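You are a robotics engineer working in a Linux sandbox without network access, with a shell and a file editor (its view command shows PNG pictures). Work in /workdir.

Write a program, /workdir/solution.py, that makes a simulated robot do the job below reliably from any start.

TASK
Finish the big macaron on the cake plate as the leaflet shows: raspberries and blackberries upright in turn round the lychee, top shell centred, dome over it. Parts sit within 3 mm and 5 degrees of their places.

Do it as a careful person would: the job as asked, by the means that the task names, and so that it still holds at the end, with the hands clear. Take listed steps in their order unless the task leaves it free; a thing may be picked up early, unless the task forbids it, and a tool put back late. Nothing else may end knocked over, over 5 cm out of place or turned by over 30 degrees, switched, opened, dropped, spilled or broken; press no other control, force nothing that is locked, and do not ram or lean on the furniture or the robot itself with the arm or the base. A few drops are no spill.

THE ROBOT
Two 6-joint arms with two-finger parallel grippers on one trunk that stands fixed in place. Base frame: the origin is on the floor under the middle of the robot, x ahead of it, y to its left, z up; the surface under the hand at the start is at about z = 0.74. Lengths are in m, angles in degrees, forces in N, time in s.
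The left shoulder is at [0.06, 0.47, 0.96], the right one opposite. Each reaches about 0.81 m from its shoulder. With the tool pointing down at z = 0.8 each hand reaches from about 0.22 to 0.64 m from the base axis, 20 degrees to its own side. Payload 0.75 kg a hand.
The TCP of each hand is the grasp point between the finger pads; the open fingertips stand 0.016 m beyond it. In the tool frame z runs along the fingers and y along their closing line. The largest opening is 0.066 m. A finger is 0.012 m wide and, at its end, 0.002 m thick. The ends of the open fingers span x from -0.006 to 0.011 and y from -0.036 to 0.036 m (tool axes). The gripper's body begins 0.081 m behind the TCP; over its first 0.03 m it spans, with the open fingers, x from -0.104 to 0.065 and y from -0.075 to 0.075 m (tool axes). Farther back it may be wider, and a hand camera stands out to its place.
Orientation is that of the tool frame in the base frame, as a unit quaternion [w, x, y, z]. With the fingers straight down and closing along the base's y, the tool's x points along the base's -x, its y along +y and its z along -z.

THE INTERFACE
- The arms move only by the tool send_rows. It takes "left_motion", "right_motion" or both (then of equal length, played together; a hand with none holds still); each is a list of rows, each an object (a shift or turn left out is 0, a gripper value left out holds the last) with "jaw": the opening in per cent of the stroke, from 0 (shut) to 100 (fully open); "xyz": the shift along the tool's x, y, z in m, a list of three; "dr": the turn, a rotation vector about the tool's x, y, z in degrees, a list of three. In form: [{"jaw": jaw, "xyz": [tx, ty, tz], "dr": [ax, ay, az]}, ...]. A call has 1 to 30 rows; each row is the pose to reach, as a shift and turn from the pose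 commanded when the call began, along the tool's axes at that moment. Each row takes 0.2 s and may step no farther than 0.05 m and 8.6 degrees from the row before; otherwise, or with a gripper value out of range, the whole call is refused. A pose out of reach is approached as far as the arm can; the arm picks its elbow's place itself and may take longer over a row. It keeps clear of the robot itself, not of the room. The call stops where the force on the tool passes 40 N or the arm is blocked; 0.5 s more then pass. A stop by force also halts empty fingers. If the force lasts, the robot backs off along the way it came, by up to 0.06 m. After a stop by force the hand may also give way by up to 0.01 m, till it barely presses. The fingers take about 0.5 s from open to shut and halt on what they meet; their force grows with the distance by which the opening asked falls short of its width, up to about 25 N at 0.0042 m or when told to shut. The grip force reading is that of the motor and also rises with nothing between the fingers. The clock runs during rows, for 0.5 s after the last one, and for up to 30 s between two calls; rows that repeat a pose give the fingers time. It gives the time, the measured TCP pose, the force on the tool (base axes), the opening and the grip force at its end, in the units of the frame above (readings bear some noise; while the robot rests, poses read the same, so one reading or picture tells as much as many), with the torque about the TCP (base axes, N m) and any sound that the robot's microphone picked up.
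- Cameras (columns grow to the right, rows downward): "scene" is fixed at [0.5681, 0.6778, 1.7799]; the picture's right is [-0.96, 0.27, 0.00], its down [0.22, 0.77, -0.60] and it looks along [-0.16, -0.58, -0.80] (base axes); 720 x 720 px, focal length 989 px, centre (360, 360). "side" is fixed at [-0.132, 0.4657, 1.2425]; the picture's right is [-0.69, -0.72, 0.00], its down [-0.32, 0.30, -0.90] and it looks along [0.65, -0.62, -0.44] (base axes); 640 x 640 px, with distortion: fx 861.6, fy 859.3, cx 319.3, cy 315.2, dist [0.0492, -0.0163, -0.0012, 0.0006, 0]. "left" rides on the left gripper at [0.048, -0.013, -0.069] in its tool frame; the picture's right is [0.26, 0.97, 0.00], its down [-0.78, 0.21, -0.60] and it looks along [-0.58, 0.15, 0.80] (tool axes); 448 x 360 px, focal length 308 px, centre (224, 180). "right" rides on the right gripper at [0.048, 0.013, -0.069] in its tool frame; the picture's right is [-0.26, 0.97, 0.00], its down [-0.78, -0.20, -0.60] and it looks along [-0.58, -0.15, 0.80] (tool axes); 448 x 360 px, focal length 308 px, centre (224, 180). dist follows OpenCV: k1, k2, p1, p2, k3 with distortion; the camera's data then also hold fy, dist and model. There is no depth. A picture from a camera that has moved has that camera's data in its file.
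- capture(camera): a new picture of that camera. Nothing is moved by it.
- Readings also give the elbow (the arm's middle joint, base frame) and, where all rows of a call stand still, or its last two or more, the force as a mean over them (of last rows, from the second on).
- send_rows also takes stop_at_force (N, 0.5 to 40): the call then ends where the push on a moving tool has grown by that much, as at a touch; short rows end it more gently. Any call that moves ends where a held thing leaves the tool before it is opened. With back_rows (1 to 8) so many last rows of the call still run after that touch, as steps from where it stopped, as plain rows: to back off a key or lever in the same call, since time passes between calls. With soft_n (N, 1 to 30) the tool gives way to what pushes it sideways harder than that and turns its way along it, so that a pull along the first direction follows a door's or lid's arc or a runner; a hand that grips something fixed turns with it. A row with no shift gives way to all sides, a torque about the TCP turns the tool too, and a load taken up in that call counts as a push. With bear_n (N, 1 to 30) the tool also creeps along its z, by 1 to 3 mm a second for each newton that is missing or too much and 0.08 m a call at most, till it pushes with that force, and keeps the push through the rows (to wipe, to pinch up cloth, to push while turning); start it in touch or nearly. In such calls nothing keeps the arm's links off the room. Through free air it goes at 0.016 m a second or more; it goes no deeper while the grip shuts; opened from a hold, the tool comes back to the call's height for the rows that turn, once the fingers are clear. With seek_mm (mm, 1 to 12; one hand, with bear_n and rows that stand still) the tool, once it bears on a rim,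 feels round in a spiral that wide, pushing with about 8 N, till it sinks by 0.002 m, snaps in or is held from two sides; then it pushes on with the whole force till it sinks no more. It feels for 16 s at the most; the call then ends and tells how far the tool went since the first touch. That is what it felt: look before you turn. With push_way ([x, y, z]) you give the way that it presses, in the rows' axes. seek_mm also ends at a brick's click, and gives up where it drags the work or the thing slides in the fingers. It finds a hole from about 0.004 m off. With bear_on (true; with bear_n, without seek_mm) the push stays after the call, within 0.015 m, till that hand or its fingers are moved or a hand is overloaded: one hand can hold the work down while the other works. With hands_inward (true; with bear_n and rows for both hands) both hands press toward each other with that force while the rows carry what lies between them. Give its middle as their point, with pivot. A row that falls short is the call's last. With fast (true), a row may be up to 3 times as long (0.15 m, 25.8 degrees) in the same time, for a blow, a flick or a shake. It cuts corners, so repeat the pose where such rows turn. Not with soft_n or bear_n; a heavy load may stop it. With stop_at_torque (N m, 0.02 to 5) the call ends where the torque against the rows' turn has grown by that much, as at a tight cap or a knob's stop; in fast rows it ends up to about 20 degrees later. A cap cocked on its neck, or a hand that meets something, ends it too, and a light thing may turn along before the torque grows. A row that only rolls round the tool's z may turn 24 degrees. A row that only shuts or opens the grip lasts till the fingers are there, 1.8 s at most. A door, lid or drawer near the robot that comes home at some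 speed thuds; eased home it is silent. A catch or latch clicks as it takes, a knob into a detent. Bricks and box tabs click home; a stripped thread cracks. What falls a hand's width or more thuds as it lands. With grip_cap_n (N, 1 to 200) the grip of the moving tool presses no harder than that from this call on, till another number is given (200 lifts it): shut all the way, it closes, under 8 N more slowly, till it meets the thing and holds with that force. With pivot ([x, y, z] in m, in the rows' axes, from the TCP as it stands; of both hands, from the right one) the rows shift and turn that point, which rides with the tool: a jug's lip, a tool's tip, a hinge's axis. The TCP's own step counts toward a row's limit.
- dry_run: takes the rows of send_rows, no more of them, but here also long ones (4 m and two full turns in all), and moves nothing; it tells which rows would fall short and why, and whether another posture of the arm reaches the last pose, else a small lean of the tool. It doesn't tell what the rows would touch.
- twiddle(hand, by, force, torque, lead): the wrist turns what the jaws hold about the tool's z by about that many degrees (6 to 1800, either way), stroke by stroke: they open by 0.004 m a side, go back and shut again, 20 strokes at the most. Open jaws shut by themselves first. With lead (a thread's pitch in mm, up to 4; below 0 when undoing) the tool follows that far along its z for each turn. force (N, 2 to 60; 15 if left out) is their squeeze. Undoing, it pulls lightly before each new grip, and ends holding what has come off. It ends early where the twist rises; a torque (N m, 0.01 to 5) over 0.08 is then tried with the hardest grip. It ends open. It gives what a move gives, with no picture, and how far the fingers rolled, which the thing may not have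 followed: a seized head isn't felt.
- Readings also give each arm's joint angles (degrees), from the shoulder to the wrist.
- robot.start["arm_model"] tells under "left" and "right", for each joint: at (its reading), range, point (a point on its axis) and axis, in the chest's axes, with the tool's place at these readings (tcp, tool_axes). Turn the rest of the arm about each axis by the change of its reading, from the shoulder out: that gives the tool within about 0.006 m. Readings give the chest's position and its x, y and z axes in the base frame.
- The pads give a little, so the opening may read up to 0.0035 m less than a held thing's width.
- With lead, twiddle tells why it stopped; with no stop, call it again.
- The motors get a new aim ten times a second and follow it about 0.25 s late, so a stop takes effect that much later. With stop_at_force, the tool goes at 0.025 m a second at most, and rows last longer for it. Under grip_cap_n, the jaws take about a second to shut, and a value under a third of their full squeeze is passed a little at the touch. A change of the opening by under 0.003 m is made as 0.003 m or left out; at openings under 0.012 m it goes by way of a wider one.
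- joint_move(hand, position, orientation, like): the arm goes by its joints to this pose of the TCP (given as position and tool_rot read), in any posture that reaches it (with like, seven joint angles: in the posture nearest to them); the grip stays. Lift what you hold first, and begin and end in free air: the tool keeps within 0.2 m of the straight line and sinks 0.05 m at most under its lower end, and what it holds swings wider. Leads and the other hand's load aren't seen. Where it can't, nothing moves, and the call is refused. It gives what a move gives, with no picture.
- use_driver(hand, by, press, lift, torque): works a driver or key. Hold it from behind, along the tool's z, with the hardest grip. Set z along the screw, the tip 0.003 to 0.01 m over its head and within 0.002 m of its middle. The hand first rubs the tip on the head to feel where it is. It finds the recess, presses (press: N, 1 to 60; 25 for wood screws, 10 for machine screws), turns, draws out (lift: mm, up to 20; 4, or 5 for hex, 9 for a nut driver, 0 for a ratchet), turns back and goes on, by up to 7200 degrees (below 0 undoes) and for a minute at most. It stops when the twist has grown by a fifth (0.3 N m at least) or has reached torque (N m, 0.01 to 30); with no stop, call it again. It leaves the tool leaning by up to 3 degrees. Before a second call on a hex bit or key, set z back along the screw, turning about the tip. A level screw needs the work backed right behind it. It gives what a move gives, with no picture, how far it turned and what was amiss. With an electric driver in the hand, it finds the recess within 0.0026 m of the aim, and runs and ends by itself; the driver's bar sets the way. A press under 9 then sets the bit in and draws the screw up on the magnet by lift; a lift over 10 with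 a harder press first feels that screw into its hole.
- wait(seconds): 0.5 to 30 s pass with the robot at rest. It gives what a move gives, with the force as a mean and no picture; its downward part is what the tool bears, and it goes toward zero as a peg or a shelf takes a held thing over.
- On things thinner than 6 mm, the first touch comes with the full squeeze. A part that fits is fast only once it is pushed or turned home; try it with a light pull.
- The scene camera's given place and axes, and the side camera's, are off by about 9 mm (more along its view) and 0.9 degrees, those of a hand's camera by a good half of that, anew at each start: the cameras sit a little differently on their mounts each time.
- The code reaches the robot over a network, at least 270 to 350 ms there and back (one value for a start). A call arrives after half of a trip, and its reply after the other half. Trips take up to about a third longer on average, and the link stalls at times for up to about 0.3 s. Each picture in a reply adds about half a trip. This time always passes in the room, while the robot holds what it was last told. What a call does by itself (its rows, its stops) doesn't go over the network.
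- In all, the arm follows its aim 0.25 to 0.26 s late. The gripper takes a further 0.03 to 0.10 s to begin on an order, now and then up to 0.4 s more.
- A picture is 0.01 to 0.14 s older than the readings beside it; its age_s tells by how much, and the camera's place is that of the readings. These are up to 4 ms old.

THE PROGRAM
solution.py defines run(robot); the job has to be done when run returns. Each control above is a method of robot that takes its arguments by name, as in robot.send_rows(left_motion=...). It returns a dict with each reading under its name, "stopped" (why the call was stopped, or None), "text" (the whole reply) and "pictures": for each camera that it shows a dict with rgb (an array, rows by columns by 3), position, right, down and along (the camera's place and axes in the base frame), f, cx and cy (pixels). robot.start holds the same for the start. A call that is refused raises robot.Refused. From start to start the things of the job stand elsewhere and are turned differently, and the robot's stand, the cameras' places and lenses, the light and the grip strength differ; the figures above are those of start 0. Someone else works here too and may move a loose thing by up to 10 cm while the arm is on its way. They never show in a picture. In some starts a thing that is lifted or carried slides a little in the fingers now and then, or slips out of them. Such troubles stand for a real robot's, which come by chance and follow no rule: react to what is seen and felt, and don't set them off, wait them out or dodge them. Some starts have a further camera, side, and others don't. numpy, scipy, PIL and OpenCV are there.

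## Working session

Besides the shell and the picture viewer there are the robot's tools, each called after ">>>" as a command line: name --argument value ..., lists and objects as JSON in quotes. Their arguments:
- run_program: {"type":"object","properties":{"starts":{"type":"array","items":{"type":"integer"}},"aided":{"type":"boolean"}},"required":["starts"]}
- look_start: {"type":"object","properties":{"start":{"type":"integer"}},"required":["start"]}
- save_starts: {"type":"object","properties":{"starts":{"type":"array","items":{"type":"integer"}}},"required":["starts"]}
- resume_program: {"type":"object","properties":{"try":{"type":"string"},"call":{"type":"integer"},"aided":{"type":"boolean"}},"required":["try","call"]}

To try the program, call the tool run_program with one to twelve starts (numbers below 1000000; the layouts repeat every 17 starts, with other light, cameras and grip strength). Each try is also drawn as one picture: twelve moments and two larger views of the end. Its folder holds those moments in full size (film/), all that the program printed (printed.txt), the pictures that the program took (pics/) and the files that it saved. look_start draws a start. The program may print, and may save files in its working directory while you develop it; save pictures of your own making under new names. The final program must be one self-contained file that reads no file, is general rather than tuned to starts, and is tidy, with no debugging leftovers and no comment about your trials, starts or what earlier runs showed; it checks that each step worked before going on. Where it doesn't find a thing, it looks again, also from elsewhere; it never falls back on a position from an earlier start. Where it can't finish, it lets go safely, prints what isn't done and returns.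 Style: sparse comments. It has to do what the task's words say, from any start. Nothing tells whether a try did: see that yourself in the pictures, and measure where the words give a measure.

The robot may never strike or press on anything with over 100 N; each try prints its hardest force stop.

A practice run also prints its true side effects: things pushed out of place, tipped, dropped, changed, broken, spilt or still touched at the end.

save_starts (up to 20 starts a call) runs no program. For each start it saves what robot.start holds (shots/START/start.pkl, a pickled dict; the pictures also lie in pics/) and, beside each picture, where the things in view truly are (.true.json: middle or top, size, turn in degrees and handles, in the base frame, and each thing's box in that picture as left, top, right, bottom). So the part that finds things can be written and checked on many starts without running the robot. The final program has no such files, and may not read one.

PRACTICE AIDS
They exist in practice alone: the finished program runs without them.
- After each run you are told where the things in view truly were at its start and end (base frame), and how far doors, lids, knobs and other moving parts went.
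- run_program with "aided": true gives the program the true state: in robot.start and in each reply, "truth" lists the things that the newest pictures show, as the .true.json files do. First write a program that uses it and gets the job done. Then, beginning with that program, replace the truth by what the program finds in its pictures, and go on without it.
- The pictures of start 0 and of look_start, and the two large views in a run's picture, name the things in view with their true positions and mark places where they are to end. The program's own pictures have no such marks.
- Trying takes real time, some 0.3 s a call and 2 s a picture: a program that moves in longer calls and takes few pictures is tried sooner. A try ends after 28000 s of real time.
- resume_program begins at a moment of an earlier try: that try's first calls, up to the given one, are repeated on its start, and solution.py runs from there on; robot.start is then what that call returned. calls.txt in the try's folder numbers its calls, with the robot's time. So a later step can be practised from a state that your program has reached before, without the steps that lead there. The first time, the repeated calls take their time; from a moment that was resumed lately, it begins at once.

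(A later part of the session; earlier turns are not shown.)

```bash
cd /workdir && cat src/c_vision.py
```

```text
def wood_colour(rgb):
    """Share and colour of the table top in a picture; it serves as the white balance."""
    pixels = cv2.blur(rgb.astype(np.float32), (5, 5))[::3, ::3].reshape(-1, 3) + 5
    rg, gb = np.log(pixels[:, 0] / pixels[:, 1]), np.log(pixels[:, 1] / pixels[:, 2])
    wood = (rg > 0.05) & (rg < 0.36) & (gb > 0.18) & (gb < 0.6) & (rg + gb > 0.36) & (pixels[:, 0] > 70)
    return wood.mean(), np.median(pixels[wood] if wood.any() else pixels, axis=0)


class Match:
    """A fitted pose; seen is the share of the outline in view, support the share of that on edges."""

    def __init__(self, p, R, seen=0.0, support=0.0, misfit=np.inf):
        self.p, self.R, self.seen, self.support, self.misfit = p, R, seen, support, misfit

    def merit(self):
        return self.seen * self.support ** 2


class View:
    """One picture, with colours relative to the table top, and the pose of its camera."""

    def __init__(self, picture, wood):
        rgb = cv2.GaussianBlur((picture["rgb"].astype(np.float32) + 5) / np.float32(wood), (0, 0), 0.6)
        self.red, self.green, blue = cv2.split(rgb)
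        self.rg, self.gb = np.log(self.red / self.green), np.log(self.green / blue)
        self.channels = {"green": self.green, "light": np.log(self.green), "cool": -self.gb,
                         "warm": self.rg + self.gb, "unpink": self.gb - self.rg, "unred": -self.rg,
                         "finger": np.minimum(self.red, 0.75)}
        self.f = picture["f"]
        self.centre = np.array([picture["cx"], picture["cy"]]) - 0.5
        self.p = np.array(picture["position"], float)
        self.R = tidy(np.array([picture["right"], picture["down"], picture["along"]]).T)
        self.hidden = np.zeros(self.red.shape, np.uint8)
        self.arm = None

    def pixels(self, local):
        return local[..., :2] / np.maximum(local[..., 2:], 1e-3) * self.f + self.centre

    def project(self, points):
        return self.pixels((points - self.p) @ self.R)

    def scale(self, point):
        return self.f / max((point - self.p) @ self.R[:, 2], 1e-3)

    def slide(self, point, z):
        """Where the line of sight through a point meets the height z."""
        return self.p + (point - self.p) * (z - self.p[2]) / (point[2] - self.p[2])

    def settle(self, kind, p, z):
        """The base of a thing, its distance weighed between its size in the picture and the floor z."""
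        ray = p + UP * kind.middle - self.p
        size, floor = (0.008 + 0.05 * MM / kind.blob) ** -2, (ray[2] / MM) ** 2
        return p + ray * floor / (size + floor) * (z - p[2]) / ray[2]

    def middle(self):
        return self.slide(self.p + self.R[:, 2], TABLE)

    def sample(self, image, uv, outside=0.0):
        return map_coordinates(image, [uv[..., 1], uv[..., 0]], order=1, cval=outside, output=np.float32)

    def shows(self, points):
        return self.sample(self.hidden, self.project(points), 1) < 0.01

    def hide(self, points, margin=2):
        hull = cv2.convexHull(np.int32(np.clip(self.project(points), -3000, 3000).round()))
        cv2.fillConvexPoly(self.hidden, hull, 1)
        cv2.polylines(self.hidden, [hull], True, 1, 2 * margin)

    def without(self, things):
        """A copy in which these things are hidden too."""
        view = copy.copy(self)
        view.hidden = self.hidden.copy()
        for thing in things:
            if self.scale(thing.p) < self.f / 0.03:
                view.hide(thing.points())
        return view

    def from_above(self, image, centre, half, z, step):
        """The picture laid on a level plane: rows run along y, columns along x."""
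        line = np.arange(-half, half + step / 2, step)
        grid = np.stack(np.broadcast_arrays(centre[0] + line, centre[1] + line[:, None], z), -1)
        uv = self.project(grid).astype(np.float32)
        valid = cv2.remap(np.float32(self.hidden == 0), uv, None, cv2.INTER_LINEAR)
        return cv2.remap(np.float32(image), uv, None, cv2.INTER_LINEAR) * valid, valid, grid

    def contour(self, points, count):
        """Evenly spaced points on the silhouette, with their outward normals in the picture."""
        uv = self.project(points)
        hull = cv2.convexHull(np.float32(uv), returnPoints=False).ravel()
        hull = np.r_[hull, hull[0]]
        sides = np.diff(uv[hull], axis=0)
        lengths = np.maximum(norm(sides, axis=1), 1e-9)
        ends = np.cumsum(lengths)
        along = (np.arange(count) + 0.5) * ends[-1] / count
        k = np.searchsorted(ends, along)
        left = ((ends[k] - along) / lengths[k])[:, None]
        return points[hull[k]] * left + points[hull[k + 1]] * (1 - left), sides[k, ::-1] * [1, -1] / lengths[k, None]

    def edges(self, channel, uv, normals, span, rise):
        """The steepest rise within span pixels along each normal, and whether there is one."""
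        steps = np.arange(-span - 1, span + 1.01, 0.25)
        lines = uv[:, None] + steps[:, None] * normals[:, None]
        values = self.sample(self.channels[channel], lines, np.nan)
        values[self.sample(self.hidden, lines, 1) > 0.5] = np.nan
        slope = values[:, 8:] - values[:, :-8]
        best = np.nan_to_num(slope, nan=-9).argmax(1)
        k, rows = np.clip(best, 1, slope.shape[1] - 2), np.arange(len(uv))
        before, peak, after = slope[rows, k - 1], slope[rows, k], slope[rows, k + 1]
        found = (k == best) & (peak > rise) & np.isfinite(before + after)
        shift = np.where(found, 0.125 * (before - after) / np.minimum(before - 2 * peak + after, -1e-9), 0)
        return uv + (steps[4:-4][k] + shift)[:, None] * normals, found, np.isfinite(slope[:, slope.shape[1] // 2])

    def pulls(self, outline, p, R, span):
        """Per outline point: the pixels to its edge, how a shift and turn change that, found, in view."""
        points, normals = self.contour(outline.points @ R.T + p, outline.count)
        uv, local = self.project(points), (points - self.p) @ self.R
        edges, found, visible = self.edges(outline.channel, uv, normals, np.ceil(span), outline.rise)
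        pull = np.c_[normals, -(normals * local[:, :2]).sum(1) / local[:, 2]] * self.f / local[:, 2:] @ self.R.T
        return ((edges - uv) * normals).sum(1), np.c_[pull, np.cross(points - p, pull)], found, visible

    def coloured(self, kind, p):
        """How much of the middle of a thing standing at p has its colour."""
        spots = np.vstack([ring(12) * kind.blob * share for share in (0.25, 0.55)]) + p + UP * kind.middle
        spots = spots[self.shows(spots)]
        return float(self.sample(kind.colour(self), self.project(spots)).mean()) if len(spots) > 3 else 0.0

    def blobs(self, kind, centre, half, z, most=8):
        """Places where a patch of the thing's colour and size stands out, the clearest first."""
        step = kind.blob / 8
        colour, valid, grid = self.from_above(kind.colour(self), centre, half + 2 * kind.blob, z + kind.middle, step)
        inner, outer = (cv2.GaussianBlur(colour, (0, 0), s) / (cv2.GaussianBlur(valid, (0, 0), s) + 0.1)
                        for s in (4.5, 10))
        score = inner - outer
        peaks = (score == cv2.dilate(score, np.ones((11, 11)))) & (score > 0.07)
        peaks &= norm(grid[..., :2] - centre[:2], axis=-1) < half
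        return [at(point, z) for point in grid[peaks][np.argsort(-score[peaks])][:most]]

    def find(self, kind, centre, half, z, rise=0.003, most=8):
        """The things of one kind that stand within half of centre, at about the height z."""
        found = []
        for p in self.blobs(kind, centre, half, z, most):
            match = max((fit([self], kind.outlines[:1], p, turn(UP * rad(yaw)), 0.3 * kind.blob + MM, rise,
                             lean=1.5 * (kind.blob > 0.04), spin=20 * (len(kind.yaws) > 1))
                         for yaw in kind.yaws), key=Match.merit)
            if (match.seen > 0.4 and match.support > 0.55 and self.coloured(kind, match.p) > 0.4
                    and abs(match.p[2] - z) < 4 * rise + MM and all(gap(match.p, m.p) > kind.blob for m in found)):
                found.append(match)
        return found


def fit(views, outlines, p, R=np.eye(3), reach=0.004, rise=0.0, lean=0.0, spin=0.0):
    """Fits outlines to the edges in the views, starting within reach of p.

    rise (m), lean and spin (degrees) tell how far the height, tilt and yaw may be off.
    """
    loose = np.maximum([0.02, 0.02, rise, rad(lean), rad(lean), rad(spin)], 1e-6)
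    moved = np.zeros(6)
    span = max(reach * views[0].scale(p), 2.5)
    for left in range(9, -1, -1):
        if any(view.scale(p) > view.f / 0.03 for view in views):
            return Match(p, R)
        parts = [view.pulls(outline, p, R, span) for view in views for outline in outlines]
        miss, J, found, visible = (np.concatenate(column) for column in zip(*parts))
        if left == 0 or found.sum() < 6:
            break
        step, width = np.zeros(6), max(0.7, span / 4)
        for soft in (3, 1.5, 1, 1):
            weighted = J.T * (found / (1 + ((miss - J @ step) / (soft * width)) ** 2) / width ** 2)
            step = np.linalg.solve(weighted @ J + np.diag(loose ** -2), weighted @ miss - moved / loose ** 2)
        p, R, moved = p + step[:3], turn(step[3:]) @ R, moved + step
        if span <= 2.5 and norm(step[:3]) < 0.1 * MM and norm(step[3:]) < rad(0.2):
            break
        span = max(2.5, span * 0.55)
    off = np.where(found, np.abs(miss), np.inf)[visible] / max(1.0, 0.7 * MM * views[0].scale(p))
    if not len(off):
        return Match(p, R)
    return Match(p, R, visible.mean(), np.mean(off < 1), np.mean(np.minimum(off, 1.3) ** 2))
```

```bash
cd /workdir && cat src/d_arm.py
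```

```text
CAMERA_P = np.array([47.8, -12.6, -69.0]) * MM
CAMERA_R = tidy([[0.256, -0.77575, -0.57678], [0.96667, 0.2054, 0.15275], [0.0, -0.59667, 0.8025]])
# Silhouette lines of a finger in the tool frame (mm): start, direction, sampled stretch, outward side.
FINGER_LINES = [((-1.6, 0.05, 16.7), (9.9, 0, 0), (0.15, 0.85, 10), 1),
                ((-1.6, 0.05, 16.7), (-0.356, 0.098, -1), (2, 45, 24), -1),
                ((8.27, 1.86, 16.7), (0.203, 0.437, -1), (2, 35, 24), 1)]
MOUNT_SPREAD = np.array([4, 3, 5, 0.35, 0.35, 0.35])
JOINT_SPREAD = np.array([0.6, 0.7, 0.7, 1.5, 0.8, 3.0])


class Trouble(Exception):
    """A step did not work out."""


def patch(a, b, c, d, step):
    """Points over the four-sided face a-b-d-c, given in mm."""
    a, b, c, d = (np.array(corner, float) for corner in (a, b, c, d))
    u = np.linspace(0, 1, int(max(norm(b - a), norm(d - c)) / step) + 2)[:, None, None]
    v = np.linspace(0, 1, int(max(norm(c - a), norm(d - b)) / step) + 2)[:, None]
    return ((a + (b - a) * u) * (1 - v) + (c + (d - c) * u) * v).reshape(-1, 3) * MM


FINGER = np.vstack([patch((-2, 0, 16.7), (8.5, 0, 16.7), (-9, 1, -3), (12.5, 1, -3), 4),
                    patch((-2, 2, 16.7), (8.5, 2, 16.7), (-9, 10, -3), (12.5, 10.5, -3), 4),
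                    patch((-9, 10, -3), (12.5, 10.5, -3), (-27, 34, -60), (25, 34, -60), 16),
                    patch((-9, 1, -3), (12.5, 1, -3), (-27, 6, -60), (25, 6, -60), 22),
                    patch((25, 8, -60), (25, 30, -60), (66, 12, -78), (66, 30, -78), 16)])
BODY = np.vstack([patch((-25, -76, -76), (25, -76, -76), (-25, 76, -76), (25, 76, -76), 20),
                  patch((42, -20, -63), (42, 20, -63), (62, -20, -74), (62, 20, -74), 16),
                  patch((-40, -24, -84), (-40, 24, -84), (-104, -24, -98), (-104, 24, -98), 20),
                  patch((-128, -24, -120), (-128, 24, -120), (-118, -24, -150), (-118, 24, -150), 25)])


def hand_points(width):
    finger = FINGER + [0, width / 2, 0]
    return np.vstack([finger, finger * [1, -1, 1], BODY])


class Arm:
    """One arm with its camera. Poses and joint angles are the true ones, as far as they are calibrated."""

    def __init__(self, robot, side):
        self.robot, self.side = robot, side
        self.chain = Chain(robot.start, side)
        self.mirror = np.array([1, 1 if side == "left" else -1, 1])
        self.joint_error, self.mount, self.finger_mount, self.lift = np.zeros(6), np.zeros(6), np.zeros(6), 0.0
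        self.drag = np.zeros((2, 6))
        self.sightings, self.landmarks = [], []
        self.wood = (0.0, None)
        self.load = None
        self.read(robot.start)
        self.aim = self.motors + self.lag(self.q, 0)

    def read(self, reply):
        w, x, y, z = reply[self.side + "_tool_rot"]
        self.angles = reply[self.side + "_joint angles"]
        q = rad(self.angles)[JOINTS]
        p, R, J = self.chain.jacobian(q)
        error = np.r_[reply[self.side + "_position"] - p, turn_of(Rotation.from_quat([x, y, z, w]).as_matrix() @ R.T)]
        weight = np.repeat([0.05 * MM, rad(0.07)], 3) ** -2.0
        self.motors = q + np.linalg.solve(J.T * weight @ J + np.eye(6) / rad(0.15) ** 2, J.T * weight @ error)
        self.width = reply[self.side + "_grip_width"]

    @property
    def q(self):
        return self.motors + self.joint_error

    def pose(self, q=None):
        p, R = self.chain.pose(self.q if q is None else q)
        return p + UP * self.lift, R

    def where(self, point):
        p, R = self.pose()
        return p + R @ point

    def joints_for(self, p, R, exact=True):
        """Joint angles for a tool pose, or None where the arm can't take it with room to spare."""
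        p = p - UP * self.lift
        q = self.chain.seed(p, R)
        if q is not None and exact:
            q = self.chain.solve(p, R, q)
        if q is None:
            return None
        motors, limits, spare = q - self.joint_error, self.chain.limits, 0.0 if exact else 1.0
        ok = (np.all(motors > limits[:, 0] + rad(6 + 2 * spare)) and np.all(motors < limits[:, 1] - rad(0.6 + 1.2 * spare))
              and motors[4] > rad(10 + 3 * spare) and abs(motors[3]) < rad(100))
        return q if ok else None

    def outline(self, q, width):
        """Points on the hand and under the forearm."""
        p, R, points, _ = self.chain.frames(q)
        forearm = np.linspace(points[4], points[2], 8) - UP * 0.045
        return np.vstack([hand_points(width) @ R.T + p, forearm]) + UP * self.lift

    def carried(self, q=None):
        """The part in the hand, in the base frame."""
        p, R = self.pose(q)
        return Thing(self.load.kind, p + R @ self.load.p, R @ self.load.R)

    def lag(self, q, way):
        """How far the command has to lead each joint that moves this way (-1, 0 or 1)."""
        p, R, points, _ = self.chain.frames(q)
        out = at(points[4] - points[1], 0)
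        out /= norm(out)
        load = (0.5 * points[2] + points[4] + 0.65 * (p - 0.12 * R[:, 2]) - 2.15 * points[1]) @ out
        sag = rad([-0.05, 0.26 - 1.66 * load, -0.4, 0.0, 0.02, -0.07])
        friction = rad([0.13, 0.26 + 0.6 * load, 0.4, 0.09, 0.21, 0.13])
        return sag + way * friction + (self.drag[0] * (1 - way) + self.drag[1] * (1 + way)) / 2

    def send(self, aims, width=None, **options):
        for first in range(0, len(aims), 30):
            p0, R0 = self.chain.pose(self.aim)
            rows = [{"xyz": (R0.T @ (p - p0)).tolist(), "dr": np.degrees(turn_of(R0.T @ R)).tolist()}
                    for p, R in map(self.chain.pose, aims[first:first + 30])]
            if width is not None:
                rows[0]["jaw"] = float(np.clip(100 * width / STROKE, 0, 100))
            reply = self.robot.send_rows(**{self.side + "_motion": rows}, **options)
            self.read(reply)
            self.aim = aims[first:first + 30][-1]
            if reply["stopped"] or "short by" in reply["text"]:
                self.aim = self.motors + self.lag(self.q, 0)
                raise Trouble(f"the {self.side} arm stopped: {reply['stopped'] or 'out of reach'}")

    def swing(self, p, R):
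        """Goes to a pose in free air by the robot's own joint move, which also sets the commanded pose."""
        x, y, z, w = Rotation.from_matrix(R).as_quat().tolist()
        q = self.chain.solve(p, R, self.chain.seed(p, R))
        like = np.degrees(np.insert(q, 2, 0)).tolist()
        self.read(self.robot.joint_move(hand=self.side, position=p.tolist(), orientation=[w, x, y, z], like=like))
        self.aim = q

    def follow(self, goals, pace=1.0, width=None, joints=True):
        """Runs through joint goals, easing in and out, with the joints' sag and friction made up for."""
        start = self.q
        path = [start]
        for goal in goals:
            (p0, R0), (p1, R1), origin = self.pose(path[-1]), self.pose(goal), path[-1]
            size = max(norm(p1 - p0) / 0.024, norm(turn_of(R1 @ R0.T)) / rad(4.4), np.abs(goal - origin).max() / rad(6))
            shares = np.linspace(0, 1, int(np.ceil(size / pace + 1e-6)) + 1)[1:]
            path += [origin + (goal - origin) * u * u * (3 - 2 * u) for u in shares]
        way, aims = np.zeros(6), []
        for before, after in zip(path, path[1:]):
            moving = (np.abs(after - before) > rad(0.02)) & joints
            previous, way = way, np.where(moving, np.sign(after - before), way)
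            if (way != previous)[:3].any():
                aims.append(before + self.lag(before, way))
            aims.append(after + self.lag(after, way))
        rest = path[-1] + self.lag(path[-1], 0)
        self.send([aim - self.joint_error for aim in aims + [aims[-1], aims[-1], rest]], width)
        short = np.clip(path[-1] - self.q, -rad(0.6), rad(0.6))
        self.drag += 0.5 * short * np.array([way < 0, way > 0])

    def solve(self, p, R):
        q = self.joints_for(p, R)
        if q is None:
            raise Trouble(f"the {self.side} arm can't reach {np.round(p, 3)}")
        return q

    def bring(self, point, target, R, across=0.6 * MM, height=0.8 * MM, pace=0.4):
        """Brings a point of the tool to a target close by; the wrist alone takes up the last bit."""
        for attempt in range(7):
            miss = target - self.where(point)
            askew = norm(turn_of(self.pose()[1] @ R.T))
            if norm(miss[:2]) < across and abs(miss[2]) < height and askew < rad(2):
                return True
            p, _, J = self.chain.jacobian(self.q)
            wrist = (J[:3] + np.cross(J[3:].T, self.pose()[1] @ point).T)[:, 3:5]
            trim = np.linalg.solve(wrist[:2].T @ wrist[:2] + 0.02 ** 2 * np.eye(2), wrist[:2].T @ miss[:2])
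            left = miss - wrist @ trim
            if attempt and askew + norm(trim) < rad(1.8) and abs(left[2]) < height and norm(left[:2]) < across / 2:
                self.follow([self.q + np.r_[0, 0, 0, trim, 0]], joints=np.arange(6) > 2)
            else:
                self.follow([self.solve(target - R @ point, R)], pace)
        return norm(target - self.where(point)) < 2 * max(across, height)

    def set_jaws(self, width, force=None):
        options = {} if force is None else {"grip_cap_n": force}
        self.send([self.aim] * 2, width, **options)

    def camera_on_tool(self, mount):
        flip = np.diag(self.mirror)
        return (CAMERA_P * self.mirror + mount[:3] * MM,
                flip @ CAMERA_R @ np.diag(self.mirror[[1, 0, 2]]) @ turn(rad(mount[3:])))

    def place_camera(self, view):
        """Gives a view of this arm its camera pose as now calibrated, and hides the fingers in it."""
        (p, R), (offset, axes) = self.pose(view.motors + self.joint_error), self.camera_on_tool(self.mount)
        view.p, view.R = p + R @ offset, R @ axes
        view.hidden[:] = 0
        corners = np.array([np.add(start, np.multiply(way, t)) for start, way, _, _ in FINGER_LINES[1:] for t in (0, 66)])
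        for side in (-1, 1):
            view.hide((corners * MM + [0, view.width / 2, 0]) * [1, side, 1] @ R.T + p)
        return view

    def look(self):
        picture = self.robot.capture(camera=self.side)["pictures"][self.side]
        self.wood = max(self.wood, wood_colour(picture["rgb"]), key=lambda wood: wood[0] + (wood[1] is not None))
        view = View(picture, self.wood[1])
        view.arm, view.motors, view.width = self, self.motors, self.width
        return self.place_camera(view)

    def calibrate_mount(self, views):
        """Finds where the camera sits on the hand from the fingers' silhouettes."""
        def pixels(view, points, mount):
            offset, axes = self.camera_on_tool(mount)
            return view.pixels((points - offset) @ axes)

        lines = []
        for view in map(copy.copy, views):
            view.hidden = np.zeros_like(view.hidden)
            for side in (-1, 1):
                for start, way, stretch, outward in FINGER_LINES:
                    points = (np.add(start, np.outer(np.linspace(*stretch), way)) * MM + [0, view.width / 2, 0])
                    lines.append((view, points * [1, side, 1], np.multiply(way, [MM, side * MM, MM]), side * outward))
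        mount = self.finger_mount
        for span in (30, 20, 12, 6, 3, 2):
            marks = []
            for view, points, way, outward in lines:
                uv = pixels(view, points, mount)
                along = pixels(view, points + 0.05 * way, mount) - uv
                normals = along[:, ::-1] * [outward, -outward] / norm(along, axis=1)[:, None]
                edges, found, _ = view.edges("finger", uv, normals, span, 0.12)
                marks.append((view, points[found], edges[found], normals[found]))

            def misses(x):
                return np.concatenate([((pixels(view, points, x) - edges) * normals).sum(1)
                                       for view, points, edges, normals in marks] + [0.5 * x / MOUNT_SPREAD])

            result = least_squares(misses, mount, loss="cauchy", f_scale=max(0.4, span / 5), max_nfev=10)
            mount = result.x
        self.finger_mount = self.mount = mount
        return np.sum(np.abs(result.fun) < 0.7) > 55 * len(views)

    def note(self, view, kind, point, z, depth_share):
        """Keeps the sighting of a fixed point of known height z for the calibration."""
        local, spot = (point - view.p) @ view.R, view.slide(point, z)
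        known = [k for k, (other, place) in enumerate(self.landmarks) if other is kind and gap(place, spot) < 0.02]
        if not known:
            self.landmarks.append((kind, spot))
        landmark = known[0] if known else len(self.landmarks) - 1
        sight = np.outer(local, local) / (local @ local)
        across = 0.25 * MM + 0.001 * norm(local)
        weight = (np.eye(3) - sight) / across + sight / (across + depth_share * norm(local))
        self.sightings.append((landmark, tuple(view.motors), local, weight, z))

    def calibrate_joints(self):
        """Fits the joints' zero errors so that every landmark stays put and at its height."""
        index, postures, local, weight, z = map(np.array, zip(*self.sightings))
        postures, posture = np.unique(postures, axis=0, return_inverse=True)

        def adopt(x):
            self.joint_error, self.lift = rad(x[:6]), x[6] * MM
            self.mount = self.finger_mount + x[7:]

        def misses(x):
            adopt(x)
            offset, axes = self.camera_on_tool(self.mount)
            p, R = (np.array(part)[posture] for part in zip(*[self.pose(q + self.joint_error) for q in postures]))
            points = p + np.einsum("nij,nj->ni", R, offset + local @ axes.T) - np.outer(z, UP)
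            W = weight @ (R @ axes).transpose(0, 2, 1)
            info = (W.transpose(0, 2, 1) @ W)[:, :2]
            A, b = np.zeros((index.max() + 1, 2, 2)), np.zeros((index.max() + 1, 2, 1))
            np.add.at(A, index, info[..., :2])
            np.add.at(b, index, info @ points[..., None])
            places = np.linalg.solve(A, b)[..., 0]
            self.landmarks = [(kind, place) for (kind, _), place in zip(self.landmarks, places)]
            points[:, :2] -= places[index]
            return np.r_[(W @ points[..., None]).ravel(), x / np.r_[JOINT_SPREAD, 1.5, 0.3, 0.3, 0.4, 0.15, 0.15, 0.15]]

        x = np.r_[np.degrees(self.joint_error), self.lift / MM, self.mount - self.finger_mount]
        result = least_squares(misses, x, loss="soft_l1", f_scale=1.5, max_nfev=25)
        return float(np.median(np.abs(misses(result.x))))
```

```bash
cd /workdir && cat src/e_table.py src/f_plan.py
```

```text
# Seats on the plate: eight wells, then the lychee's well, the top shell's place and the dome's.
SEATS = np.vstack([WELLS + UP * 0.030, np.outer([0.030, 0.051, 0.010], UP)])
CENTRE, TOP, COVER = 8, 9, 10
STOCK = {SHELL: 1, DOME: 1, RASPBERRY: 4, BLACKBERRY: 4, LYCHEE: 1}
FIELD, FIELD_HALF, FIELD_STEP = np.array([0.5, -0.05]), 0.5, 0.004
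LEAFLET_WIDTH, LEAFLET_TOP, LEAFLET_SLOPE = 0.42, 1.005, 0.506


def level(R):
    return turn(UP * rad(bearing(R[:, 0])))


class Table:
    """The map of what stands on the table."""

    def __init__(self):
        self.plate = self.dish = self.leaflet = self.wood = None
        self.loose, self.seated = [], {}

    def things(self):
        return self.loose + list(self.seated.values()) + [thing for thing in (self.plate,) if thing]

    def seat(self, k):
        return self.plate.p + self.plate.R @ SEATS[k]

    def move_plate(self, p, R):
        for thing in self.seated.values():
            thing.p = p + R @ self.plate.R.T @ (thing.p - self.plate.p)
        self.plate.p, self.plate.R = p, R

    def in_dish(self, p, margin=0.0):
        return self.dish is not None and np.abs((p - self.dish.p) @ self.dish.R)[:2].max() < 0.08 - margin

    def floor(self, kind, p):
        return DISH_FLOOR if self.in_dish(p) else TABLE

    def before_leaflet(self, points):
        """Distance from the points to the leaflet, negative behind its face."""
        if self.leaflet is None:
            return np.ones(len(points))
        ahead, aside, height = ((points - self.leaflet.p) @ self.leaflet.R).T
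        return np.max([(LEAFLET_SLOPE * height - ahead) / np.hypot(1, LEAFLET_SLOPE),
                       np.abs(aside) - LEAFLET_WIDTH / 2, points[:, 2] - LEAFLET_TOP], axis=0)

    def room(self, points, skip=(), gripped=None):
        """The least distance from the points to anything, beyond the margin which that thing needs."""
        x, y, z = points.T
        room = min(z.min() - TABLE - 0.003, self.before_leaflet(points).min() - 0.008,
                   np.maximum(x - 0.168, z - 0.87).min() - 0.012, np.maximum(y + 0.51, z - 0.83).min())
        for thing in self.things():
            if thing in skip:
                continue
            kind = thing.kind
            low = points[z < thing.p[2] + kind.height + 0.03] - thing.p
            r, height = norm(low[:, :2], axis=1), low[:, 2]
            if not len(r) or r.min() > kind.radius + 0.04:
                continue
            close = thing is gripped or thing is self.plate or thing in self.seated.values()
            margin = 0.0 if close else 0.003 + 0.1 * kind.radius
            for radius, top, rounding in kind.solids[int(thing is gripped):]:
                out, over = r - radius + rounding, height - top + rounding
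                distance = np.hypot(np.maximum(out, 0), np.maximum(over, 0)) + np.minimum(np.maximum(out, over), 0)
                room = min(room, distance.min() - rounding - margin)
        return room

    def bare(self, p, radius):
        """Whether the table top was seen to be empty all round p."""
        column, row = np.int32((p[:2] - FIELD + FIELD_HALF) / FIELD_STEP)
        n = int(radius / FIELD_STEP)
        return n <= min(row, column) and self.wood[row - n:row + n + 1, column - n:column + n + 1].mean() > 0.85

    def read_ground(self, views):
        """Maps the bare table top and the leaflet's foot, a straight border with paper behind it."""
        wood, seen, borders = 0, 0, []
        for view in views:
            colours = (ramp(view.rg + view.gb, -0.22, -0.12) * ramp(np.abs(view.rg), 0.16, 0.1) * ramp(view.green, 0.3, 0.5),
                       PLATE.colour(view) * ramp(view.green, 0.7, 0.95))
            (near, valid, grid), (paper, _, _) = (view.from_above(colour, FIELD, FIELD_HALF, TABLE, FIELD_STEP)
                                                  for colour in colours)
            wood, seen = wood + near, seen + valid
            borders.append(np.roll(near, 2, 1) * np.roll(paper, -2, 1))
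        self.wood, border = wood / np.maximum(seen, 0.5), np.max(borders, axis=0)
        for thing in filter(None, (self.dish, self.plate)):
            border[norm(grid[..., :2] - thing.p[:2], axis=-1) < 1.25 * thing.kind.blob] = 0
        evidence = np.float32(border * ramp(grid[..., 0], 0.95, 0.8) - np.roll(self.wood, -8, 1))
        best, middle = 0.08, (len(border) - 1) / 2
        for angle in range(-30, 31):
            turned = cv2.warpAffine(evidence, cv2.getRotationMatrix2D((middle, middle), angle, 1), evidence.shape)
            score = cv2.blur(turned, (3, int(LEAFLET_WIDTH / FIELD_STEP)), borderType=cv2.BORDER_CONSTANT) * LEAFLET_WIDTH
            if score.max() > best:
                best, R = score.max(), turn(UP * rad(angle))
                row, column = np.unravel_index(score.argmax(), score.shape)
                self.leaflet = Thing(None, at(FIELD, TABLE) + R @ [column - middle, row - middle, 0] * FIELD_STEP, R)
        dbg('leaflet', best, self.leaflet and (self.leaflet.p, bearing(self.leaflet.R[:, 0])))

    def candidates(self, views, kind):
        """Sightings of one kind over all views, the most trustworthy first."""
        z = TABLE + 0.002 * (kind.grip is not None)
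        found = [(match.merit() * view.scale(match.p) ** 0.3, view, match) for view in views
                 for match in view.find(kind, view.middle(), 0.45, z, 0.005, 14 if kind.radius < 0.02 else 4)]
        things = []
        for _, view, match in sorted(found, key=lambda entry: -entry[0]):
            p = match.p
            if kind is not SHELL:
                z = self.floor(kind, p) if kind.grip else TABLE
                p = at(view.slide(p + UP * kind.middle, z + kind.middle), z)
            if self.before_leaflet(p[None])[0] > -0.01 and 0.17 < p[0] and -0.56 < p[1] < 0.4:
                things.append(Thing(kind, p, level(match.R)))
        return things

    def read(self, views):
        """Draws the map anew from pictures; what is seated rides on the plate."""
        for again in (False, True):
            plate = next(iter(self.candidates(views, PLATE)), None)
            if plate and self.plate:
                self.move_plate(plate.p, self.plate.R)
            self.plate = self.plate or plate
            dishes = [dish for dish in self.candidates(views, DISH) if not plate or gap(dish.p, plate.p) > 0.12]
            self.dish = next(iter(dishes), self.dish)
            if not again:
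                self.read_ground(views)
        self.loose = []
        for kind, count in STOCK.items():
            count -= sum(thing.kind is kind for thing in self.seated.values())
            for thing in self.candidates(views, kind):
                if count > 0 and all(gap(thing.p, other.p) > other.kind.solids[-1, 0] + 0.012 for other in self.things()):
                    self.loose.append(thing)
                    count -= 1

    def fit_plate(self, view, search=False, lean=0.3):
        """The plate's pose from its rim, the cream's edge and the empty wells."""
        view = view.without(self.loose + list(self.seated.values()))
        body = [PLATE.outlines[0], CREAM_EDGE]
        wells = [edge for k, edge in enumerate(WELL_EDGES) if k not in self.seated]
        match = fit([view], body, self.plate.p, self.plate.R, 0.02 if search else 0.005, 0.003, lean)
        turns = np.arange(-20, 21, 5) if search and len(wells) > 1 else [0]
        return max((fit([view], body + wells, match.p, turn(UP * rad(angle)) @ match.R, 0.002, 0.003, lean,
                        3 if search else 0.5) for angle in turns), key=Match.merit)
HOVER = 0.028
APPROACH = 0.018
TILTS = (0, 6, 12, 17, 22, 26, 30, 34, 38, 42, 46, 50)


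def watch_offset(R, hover):
    """From where a part is looked at: above it and drawn back along the fingers."""
    return UP * hover - at(R[:, 2], 0) * min(hover, HOVER) * 1.2


class Leg:
    """One pick and one put by one arm; the tool keeps its tilt, so the part stays upright."""

    def __init__(self, cost=np.inf, arm=None, tilt=0, thing=None, pick_yaw=0, goal=None, put_yaw=0):
        self.cost, self.arm, self.tilt, self.thing = cost, arm, tilt, thing
        self.pick_yaw, self.goal, self.put_yaw = pick_yaw, goal, put_yaw


class Goal:
    """A place to put a part: a seat on the plate, or a resting place on the way."""

    def __init__(self, p, seat=None, cost=0.0):
        self.p, self.seat, self.cost = p, seat, cost


class Planner:
    """Chooses arm, tilt and yaw for moving a part, given the map as it is now."""

    def __init__(self, table, arms):
        self.table, self.arms, self.known = table, arms, {}

    def stance_cost(self, arm, kind, p, R, tilt, picking, skip):
        grip, base = kind.grip, kind.grip.base(tilt)
        width = grip.width + (APPROACH if picking else grip.release)
        hover = HOVER if picking else grip.hover
        offsets = (UP * 0, UP * hover / 2, UP * hover, watch_offset(R, hover))
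        postures = [arm.joints_for(p + offset - R @ base, R, exact=False) for offset in offsets]
        if any(q is None for q in postures):
            return np.inf
        there = copy.copy(self.table)
        target = Thing(kind, p)
        there.loose = [thing for thing in there.loose if thing is not skip] + [target]
        there.seated = {k: thing for k, thing in there.seated.items() if thing is not skip}
        room = min(there.room(arm.outline(q, width), gripped=target) for q in postures)
        straight = min(q[4] for q in postures)
        return np.inf if room < 0 else 2 * ramp(room, 0.004, 0) ** 2 + 2 * ramp(straight, rad(35), rad(10)) ** 2

    def stance(self, arm, thing, p, tilt, picking):
        """The cheapest yaw for the tool over p, as (cost, yaw)."""
        key = (arm.side, id(thing), tuple(p), tilt, picking)
            outward, best = bearing(p - arm.chain.shoulder), (np.inf, 0)
            for aside in sorted(range(-150, 151, 6), key=abs):
                cost = (aside / 70) ** 2 * (1 + abs(tilt) / 20)
                if cost >= best[0]:
                    break
                cost += self.stance_cost(arm, thing.kind, p, facing(outward + aside, tilt), tilt, picking, thing)
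                best = min(best, (cost, outward + aside))
            self.known[key] = best

    def leg(self, thing, source, goals, limit=np.inf):
        """The cheapest way to take the thing from source to one of the goals."""
        best = Leg(limit)
        for tilt, arm in itertools.product(TILTS, self.arms):
            cost = (tilt / 17) ** 2
            if cost >= best.cost:
                break
            pick_cost, pick_yaw = self.stance(arm, thing, source, tilt, True)
            for goal in goals:
                if cost + pick_cost + goal.cost < best.cost:
                    put_cost, put_yaw = self.stance(arm, thing, goal.p, tilt, False)
                    total = cost + pick_cost + put_cost + goal.cost
                    if total < best.cost:
                        best = Leg(total, arm, tilt, thing, pick_yaw, goal, put_yaw)
        return best if best.arm else Leg()

    def resting_places(self, thing):
        """Free places where a part can wait for the other hand: in the dish if it fits, else on the table."""
        table, kind, goals = self.table, thing.kind, []
        if kind.radius < 0.02 and table.dish:
            spots = [table.dish.p + table.dish.R @ [x, y, 0] for x, y in itertools.product(np.linspace(-0.054, 0.054, 5), repeat=2)]
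            goals += [Goal(at(spot, DISH_FLOOR), cost=2.5) for spot in spots]
        spots = [np.array([x, y, TABLE]) for x in np.arange(0.26, 0.6, 0.04) for y in np.arange(-0.3, 0.15, 0.04)]
        goals += [Goal(spot, cost=8.0) for spot in spots if table.bare(spot, kind.radius + 0.025)]
        others = [other for other in table.things() if other is not thing]
        return [goal for goal in goals if gap(goal.p, thing.p) > 0.04
                and all(gap(goal.p, other.p) > other.kind.radius + kind.radius + 0.016 for other in others)]

    def next_leg(self, things, goals):
        """The first leg of the cheapest way to get one of the things to one of the goals."""
        best = Leg()
        for thing in things:
            best = min(best, self.leg(thing, thing.p, goals, best.cost), key=lambda leg: leg.cost)
        total = best.cost
        for thing in things:
            def stretch(place):
                return sum(max(0.55, min(max(gap(arm.chain.shoulder, p) for p in (place.p, end)) for arm in self.arms))
                           for end in (thing.p, goals[0].p))

            places = sorted(self.resting_places(thing), key=stretch) if total > 2.5 else []
            for cost in sorted({place.cost for place in places}):
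                for place in [place for place in places if place.cost == cost][:3]:
                    first = self.leg(thing, thing.p, [place], total)
                    second = self.leg(thing, place.p, goals, total - first.cost) if first.arm else first
                    if first.cost + second.cost < total:
                        best, total = first, first.cost + second.cost
        dbg('plan', total, best.arm and (best.arm.side, best.thing.kind.name, best.thing.p, 'tilt', best.tilt, 'yaw', round(best.pick_yaw), round(best.put_yaw), 'seat', best.goal.seat, best.goal.p))
        return best

    def route(self, arm, goal, width):
        """Joint waypoints to the goal posture, no higher than it takes to keep clear of everything."""
        def room(q):
            points = arm.outline(q, width)
            if arm.load:
                load = arm.carried(q)
                points = np.vstack([points, load.kind.hull @ load.R.T + load.p])
            return self.table.room(points)

        def raised(q, z):
            p, R = arm.pose(q)
            inward = at(arm.chain.shoulder - p, 0)
            options = (arm.joints_for(at(p + inward * share, z), R) for share in np.arange(0, 0.4, 0.03))
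            return next((option for option in options if option is not None), q) if z > p[2] else q

        ends = [(arm.pose(q)[0], room(q)) for q in (arm.q, goal)]
        best = (-0.004, None)
        for rise in (0, 0.015, 0.03, 0.05, 0.07, 0.1, 0.13, 0.17, 0.22):
            z = min(p[2] for p, _ in ends) + rise
            path, slack = [arm.q, raised(arm.q, z), raised(goal, z), goal], np.inf
            for a, b in zip(path, path[1:]):
                for q in np.linspace(a, b, int(np.abs(b - a).max() / rad(2)) + 2):
                    wanted = min(0.012, *(near + 0.15 * norm(arm.pose(q)[0] - p) for p, near in ends))
                    slack = min(slack, room(q) - wanted)
            if slack > best[0]:
                best = (slack, [b for a, b in zip(path, path[1:]) if np.abs(b - a).max() > 1e-6])
            if slack > -0.001:
                break
        if best[1] is None:
            raise Trouble(f"no clear way for the {arm.side} arm")
        return best[1]

    def viewpoint(self, arm, target, aside, tilt, distance):
        """A posture in the clear from which the camera looks at the target, or None."""
        offset, axes = arm.camera_on_tool(arm.mount)
        outward = bearing(target - arm.chain.shoulder)
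        for farther, more, share in itertools.product((0, 0.04, 0.08, 0.14), (0, 8, 16, 24), (1, 0.5)):
            R = facing(outward + aside * share, tilt + more)
            q = arm.joints_for(target - R @ (offset + axes[:, 2] * (distance + farther)), R)
            if q is not None and self.table.room(arm.outline(q, STROKE)) > 0.025:
                return q
        return None
```

```bash
cd /workdir && cat src/g_job.py dev/dbg.py dev/off.py dev/ev.py dev/sheet.py
```

```text
SURVEY_BEARINGS = {"left": (28, 45, 62), "right": (62, 45, 26, 5)}


class Job:
    def __init__(self, robot):
        self.robot = robot
        self.arms = [Arm(robot, side) for side in ("left", "right")]
        self.table = Table()
        self.calibrated = set()

    def planner(self):
        return Planner(self.table, self.arms)

    def station(self, arm, inward, reach=0.3, z=1.0, tilt=-3):
        yaw = -inward * arm.mirror[1]
        return at(arm.chain.shoulder + turn(UP * rad(yaw))[:, 0] * reach, z), facing(yaw, tilt)

    def travel(self, arm, goal, width=None):
        """Moves an arm through free air, after the other one has made way."""
        for other in self.arms:
            if other is not arm and not other.parked:
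                self.park(other)
        self.go(arm, goal, width)
        arm.parked = False

    def go(self, arm, goal, width=None):
        path = self.planner().route(arm, goal, max(arm.width, width or 0))
        if path:
            arm.follow(path, width=width)

    def park(self, arm):
        self.go(arm, arm.solve(*self.station(arm, 5, 0.27, tilt=0)))
        arm.parked = True

    def survey(self):
        """Pictures of the whole table from both hands."""
        views = []
        for arm in self.arms:
            for inward in SURVEY_BEARINGS[arm.side]:
                self.travel(arm, arm.solve(*self.station(arm, inward)), STROKE)
                views.append(arm.look())
        return views

    def look_at(self, arm, target, aside=0, tilt=0, distance=0.22):
        q = self.planner().viewpoint(arm, target, aside, tilt, distance)
        if q is None:
            return []
        self.travel(arm, q, STROKE)
        return [arm.look()]

    def sight(self, view):
        """Notes the berries and the plate in a view as landmarks."""
        for kind in (RASPBERRY, BLACKBERRY):
            for match in view.find(kind, self.table.dish.p, 0.13, DISH_FLOOR, rise=0.01):
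                if match.merit() > 0.6 and match.seen > 0.9:
                    view.arm.note(view, kind, match.p + UP * kind.middle, DISH_FLOOR + kind.middle, 0.025)
        for rough in view.find(PLATE, self.table.plate.p, 0.06, TABLE, rise=0.01, most=2)[:1]:
            scratch = Table()
            scratch.plate = Thing(PLATE, rough.p, rough.R)
            match = scratch.fit_plate(view, search=True, lean=3)
            dbg('  plate', match.p, match.seen, match.support, np.degrees(turn_of(match.R)))
            if match.seen > 0.7 and match.support > 0.7:
                for point in ring(8) * 0.06 + UP * 0.025:
                    view.arm.note(view, PLATE, match.p + match.R @ point, TABLE + 0.025, 0.015)

    def calibrate(self, arm):
        """Looks at the dish and the plate from several sides to find the errors of the arm's readings."""
        near, far = sorted((self.table.dish, self.table.plate), key=lambda thing: gap(thing.p, arm.chain.shoulder))
        views = []
        for thing, aside, tilt, distance in ((near, 0, 5, 0.3), (near, 35, 0, 0.24), (near, -35, 0, 0.24),
                                             (near, 0, 22, 0.22), (near, 0, 0, 0.19), (far, 0, 10, 0.25)):
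            for view in self.look_at(arm, thing.p + UP * 0.02, aside, tilt, distance):
                views.append(view)
                self.sight(view)
                if arm.sightings:
                    misfit = arm.calibrate_joints()
                    dbg('cal', arm.side, len(arm.sightings), len(arm.landmarks), misfit, np.degrees(arm.joint_error), arm.lift * 1e3)
        return views

    def align_arms(self, views):
        """Sets the two shoulder joints' zeros so that both hands see the plate and the dish in one place."""
        rows, misses = list(np.eye(2) * 0.002 / rad(0.6)), [0, 0]
        for kind in (PLATE, DISH):
            seen = [self.table.candidates([view for view in views if view.arm is arm], kind) for arm in self.arms]
            if all(seen) and gap(seen[0][0].p, seen[1][0].p) < 0.035:
                p = seen[0][0].p
                levers = [np.cross(arm.chain.axes[0], p - arm.chain.shoulder)[:2] for arm in self.arms]
                rows += list(np.c_[levers[0], -levers[1]])
                misses += list((seen[1][0].p - p)[:2])
        for arm, change in zip(self.arms, np.linalg.lstsq(np.array(rows), np.array(misses), rcond=None)[0]):
            arm.joint_error[0] += change
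        dbg('align', np.array(misses) * 1e3, [np.degrees(arm.joint_error[0]) for arm in self.arms])

    def read(self, views):
        self.table.read([view.arm.place_camera(view) for view in views])
        dbg('map', [(t.kind.name[:4], (t.p * 1e3).round().astype(int).tolist()) for t in self.table.things() + [self.table.dish] if t])

    def prepare(self):
        for arm in self.arms[::-1]:
            arm.swing(*self.station(arm, 5, 0.27, tilt=0))
            arm.parked = True
        views = self.survey()
        for arm in self.arms:
            own = [view for view in views if view.arm is arm]
            self.travel(arm, arm.solve(*self.station(arm, 30, tilt=-20)), 0.036)
            if not arm.calibrate_mount(own[-2:] + [arm.look()]):
                raise Trouble(f"the {arm.side} camera doesn't see its fingers")
        self.read(views)
        for arm in self.arms[::-1]:
            views += self.calibrate(arm)
        self.align_arms([view.arm.place_camera(view) for view in views])
        self.read(views)

    def locate(self, view, thing, half):
        """Finds a thing near its place on the map and puts it right."""
        kind, others = thing.kind, [other for other in self.table.things() if other not in (thing, self.table.plate)]
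        view = view.without(other for other in others if norm(other.p - view.p) < norm(thing.p - view.p))
        starts = [thing.p] + (view.blobs(kind, thing.p, half, thing.p[2], 3) if half else [])
        match = max((fit([view], kind.outlines, p, reach=0.004, rise=0.004, lean=2 * (kind is SHELL)) for p in starts),
                    key=Match.merit)
        p = match.p if kind is SHELL else view.settle(kind, match.p, thing.floor)
        dbg(' locate', kind.name, (p - thing.p) * 1e3, 'dz', (match.p[2] - thing.floor) * 1e3, match.seen, match.support, view.coloured(kind, match.p))
        if match.seen < 0.25 or match.support < 0.5 or view.coloured(kind, match.p) < 0.3 or norm(p - thing.p) > half + 0.006:
            raise Trouble(f"the {kind.name} isn't where it was")
        thing.p = p
        return match

    def vertical(self, arm, point, R, start, end):
        """Waypoints that take a point of the tool straight up or down."""
        steps = int(norm(end - start) / 0.035) + 1
        return [arm.solve(p - R @ point, R) for p in np.linspace(start, end, steps + 1)]

    def pick(self, leg):
        arm, thing, kind = leg.arm, leg.thing, leg.thing.kind
        R, base = facing(leg.pick_yaw, leg.tilt), kind.grip.base(leg.tilt)
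        thing.floor = self.table.floor(kind, thing.p)
        self.travel(arm, arm.solve(thing.p + watch_offset(R, HOVER) - R @ base, R), kind.grip.width + APPROACH)
        self.locate(arm.look(), thing, 0.022)
        arm.follow(self.vertical(arm, base, R, thing.p + UP * HOVER, thing.p + UP * 0.002), 0.6)
        self.locate(arm.look(), thing, 0)
        ok = arm.bring(base, thing.p, R, across=0.8 * MM)
        arm.set_jaws(0, kind.grip.force)
        dbg(' closed', ok, arm.width)
        if abs(arm.width - kind.grip.width) > 0.005:
            raise Trouble(f"the {kind.name} wasn't caught")
        match = self.locate(arm.look(), thing, 0)
        p, tool = arm.pose()
        arm.load = Thing(kind, tool.T @ (thing.p - p), tool.T @ (match.R if kind is SHELL else np.eye(3)))
        arm.load.bias = tool.T @ (thing.p - match.p)
        dbg(' held', (arm.load.p - base) * 1e3)
        self.table.loose.remove(thing)
        arm.follow(self.vertical(arm, arm.load.p, R, thing.p, thing.p + UP * HOVER)[1:], 0.6)

    def check_load(self, arm, view):
        """Finds the part in the fingers again, as it may have slid."""
        load, (p, R), held = arm.load, arm.pose(), arm.carried()
        match = fit([view], load.kind.outlines, held.p - R @ load.bias, held.R, 0.003, 0.004, 2 * (load.kind is SHELL))
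        dbg(' in hand', (R.T @ (match.p - p) + load.bias - load.p) * 1e3, match.seen, match.support, arm.width)
        if match.seen > 0.3 and match.support > 0.55:
            load.p, load.R = R.T @ (match.p - p) + load.bias, R.T @ match.R

    def check_plate(self, view, search=False):
        match = self.table.fit_plate(view, search)
        dbg(' plate', (match.p - self.table.plate.p) * 1e3, bearing((match.R @ self.table.plate.R.T)[:, 0]), match.seen, match.support)
        if match.seen > 0.1 and match.support > 0.55:
            self.table.move_plate(match.p, match.R)
            return True
        return False

    def put(self, leg):
        arm, seat, kind = leg.arm, leg.goal.seat, leg.arm.load.kind
        R, hover = facing(leg.put_yaw, leg.tilt), kind.grip.hover

        def aim():
            view = arm.look()
            self.check_load(arm, view)
            if seat is not None:
                self.check_plate(view.without([arm.carried()] if kind is not DOME else []))
            return leg.goal.p if seat is None else self.table.seat(seat)

        self.travel(arm, arm.solve(leg.goal.p + watch_offset(R, hover) - R @ arm.load.p, R))
        target = aim()
        arm.follow(self.vertical(arm, arm.load.p, R, target + UP * hover, target + UP * 0.008), 0.6)
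        target = aim()
        ok = arm.bring(arm.load.p, target + UP * 0.007, R, height=1.5 * MM)
        ok = arm.bring(arm.load.p, target + UP * 0.001, R), ok
        thing = arm.carried()
        dbg(' down', ok, (thing.p - target) * 1e3)
        arm.set_jaws(arm.width + kind.grip.release)
        base, arm.load = arm.load.p, None
        thing.p[2], thing.R, thing.floor = target[2], np.eye(3), target[2]
        if seat is None:
            self.table.loose.append(thing)
        else:
            self.table.seated[seat] = thing
        arm.follow(self.vertical(arm, base, R, target, target + UP * HOVER)[1:] + [arm.solve(target + watch_offset(R, HOVER) - R @ base, R)], 0.6)
        view = arm.look()
        try:
            self.locate(view, thing, 0)
        except Trouble:
            pass
        dbg(' placed', (thing.p - target) * 1e3)
        dbg('TRUTH', truth_report())

    def inspect_plate(self, arm):
        for view in self.look_at(arm, self.table.plate.p + UP * 0.025, distance=0.2):
            self.check_plate(view, search=True)

    def serve(self, kind, seats):
        """Fills the seats with parts of one kind."""
        table = self.table
        while any(k not in table.seated for k in seats):
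            goals = [Goal(table.seat(k), k) for k in seats if k not in table.seated]
            leg = self.planner().next_leg([thing for thing in table.loose if thing.kind is kind], goals)
            if leg.arm is None:
                raise Trouble(f"no {kind.name} can be brought to the plate")
            self.pick(leg)
            self.put(leg)

    def work(self):
        table = self.table
        self.prepare()
        arm = min(self.arms, key=lambda arm: gap(arm.chain.shoulder, table.plate.p))
        self.inspect_plate(arm)
        slant = wrap(bearing(table.plate.R[:, 0]) - bearing(table.plate.p - arm.chain.shoulder), 90)
        first = int(abs(slant) > 22.5)
        self.serve(RASPBERRY, range(first, 8, 2))
        self.serve(BLACKBERRY, range(1 - first, 8, 2))
        self.serve(LYCHEE, [CENTRE])
        self.inspect_plate(arm)
        self.serve(SHELL, [TOP])
        self.inspect_plate(arm)
        self.serve(DOME, [COVER])
        self.inspect_plate(arm)
        for arm in self.arms:
            self.park(arm)


def run(robot):
    Job(robot).work()

# ---- development wrapper
import pickle, traceback
np.set_printoptions(precision=4, suppress=True, linewidth=200)
class Tap:
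    def __init__(s, robot):
        s.r = robot; s.start = robot.start; s.Refused = robot.Refused; s.log = []; s.truth = robot.start.get('truth'); s.t = 0
    def __getattr__(s, name):
        f = getattr(s.r, name)
        def call(**kw):
            try: r = f(**kw)
            except s.Refused as e:
                s.log.append((name, kw, ('refused', str(e)))); raise
            r2 = dict(r)
            if r.get('pictures'):
                r2['pictures'] = {k: dict(p, rgb=cv2.imencode('.png', p['rgb'])[1]) for k, p in r['pictures'].items()}
            s.log.append((name, kw, r2))
            if r.get('truth'): s.truth = r['truth']
            s.t = r.get('time_s', s.t)
            return r
        return call
MOVES = []; DBG = []; REPLAY = False
def dbg(*a):
    line = f'[{len(TAP.log)} {TAP.t:.0f}s] ' + ' '.join(f'{x:.4g}' if isinstance(x, float) else str(x) for x in a); DBG.append(line)
    if REPLAY: print(line)
def truth_report():
    T = TAP.truth or []; P = [t for t in T if t['name'] == 'cake plate']
    if not P: return ''
    c = np.array(P[0]['centre']); out = []
    for t in T:
        d = np.array(t['centre']) - c
        if t is not P[0] and np.hypot(*d[:2]) < .06:
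            k = min(range(9), key=lambda k: gap(turn(UP * rad(P[0]['yaw'])) @ SEATS[k], d))
            out.append('%s %.1f t%s z%.0f' % (t['name'][:4], 1e3 * gap(turn(UP * rad(P[0]['yaw'])) @ SEATS[k], d), t['tilt'], t['foot_top_z'][0] * 1e3))
    return '; '.join(out)
_follow = Arm.follow
def follow(self, goals, *a, **k):
    q0 = self.q; d0 = self.drag.copy(); _follow(self, goals, *a, **k)
    MOVES.append(dict(side=self.side, q0=q0, goals=goals, q=self.q, drag=d0, drag1=self.drag.copy(), miss=self.pose(goals[-1])[0] - self.pose()[0], n=len(self.robot.log)))
Arm.follow = follow
_run = run
def run(robot):
    global TAP
    TAP = tap = Tap(robot)
    try: _run(tap)
    except Exception: print(traceback.format_exc()[-900:])
    if not REPLAY: open('dbg.txt', 'w').write('\n'.join(DBG))
    print('calls', len(tap.log), 'pics', sum(l[0] == 'capture' for l in tap.log), 'time', tap.t)
    if not REPLAY: pickle.dump(dict(start=robot.start, log=tap.log, moves=MOVES), open('log.pkl', 'wb'))
import pickle,time,json,glob,sys
for f in sorted(glob.glob('/workdir/src/[a-z]_*.py')): exec(compile(open(f).read(),f,'exec'))
np.set_printoptions(precision=4,suppress=True,linewidth=200)
def dbg(*a): print(*[f'{x:.4g}' if isinstance(x,float) else x for x in a])
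def decode(r):
    r=dict(r)
    if r.get('pictures'): r['pictures']={k:dict(p,rgb=cv2.imdecode(p['rgb'],1)) for k,p in r['pictures'].items()}
    return r
class Play:
    class Refused(Exception): pass
    def __init__(s,run):
        s.d=pickle.load(open(f'/workdir/runs/{run}/log.pkl','rb')); s.start=s.d['start']; s.log=s.d['log']; s.i=0
    def capture(s,camera): return decode(s.log[s.i][2])
    def views(s,arms):
        out=[]
        for s.i,(name,kw,r) in enumerate(s.log):
            for k,a in arms.items():
                if isinstance(r,dict) and k+'_tool_rot' in r: a.read(r)
            if name=='capture' and kw['camera'] in arms:
                a=arms[kw['camera']]; out.append(a.look()); out[-1].i=s.i
        return out
    def truth(s,i=None):
        T={}
        for r in [s.start]+[l[2] for l in s.log[:i]]:
            if isinstance(r,dict):
                for t in r.get('truth') or []: T[t['name'],tuple(t['centre'])]=t
        return list(T.values())
# truth changes of big things + force readings, per call
import pickle,sys,numpy as np
for run in sys.argv[1:]:
    d=pickle.load(open(f'/workdir/runs/{run}/log.pkl','rb')); last={}; print(run)
    for i,(name,kw,r) in enumerate(d['log']):
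        if not isinstance(r,dict): print(i+1,name,r); continue
        if r.get('stopped'): print(' ',i+1,name,'STOP',r['stopped'])
        for t in r.get('truth') or []:
            if t['name'] in('cake plate','fruit dish','shell saucer','leaflet'):
                v=(*t['centre'],t['yaw'],t['tilt'])
                if t['name'] in last and last[t['name']]!=v: print(' ',i+1,t['name'],(np.subtract(v,last[t['name']])*[1e3,1e3,1e3,1,1]).round(0))
                last[t['name']]=v
# sheet.py run:call,call ... -> /tmp/a.png (crop round the TCP if CROP=1)
import pickle,sys,cv2,numpy as np,os
rows=[]
for a in sys.argv[1:]:
    run,calls=a.split(':'); d=pickle.load(open(f'/workdir/runs/{run}/log.pkl','rb')); row=[]
    for c in calls.split(','):
        pic=list(d['log'][int(c)-1][2]['pictures'].values())[0]; im=cv2.imdecode(pic['rgb'],1)[:,:,::-1]
        im=im[40:290,100:350] if os.environ.get('CROP') else cv2.resize(im,(448,360))
        im=cv2.resize(im,None,fx=float(os.environ.get('Z',1)),fy=float(os.environ.get('Z',1)),interpolation=cv2.INTER_CUBIC).copy()
        cv2.putText(im,f'{run[4:]}:{c}',(4,14),0,.5,(0,255,0),1); row.append(im)
    rows.append(row)
n=max(map(len,rows)); cv2.imwrite('/tmp/a.png',np.vstack([np.hstack(r+[r[0]*0]*(n-len(r))) for r in rows]))
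```

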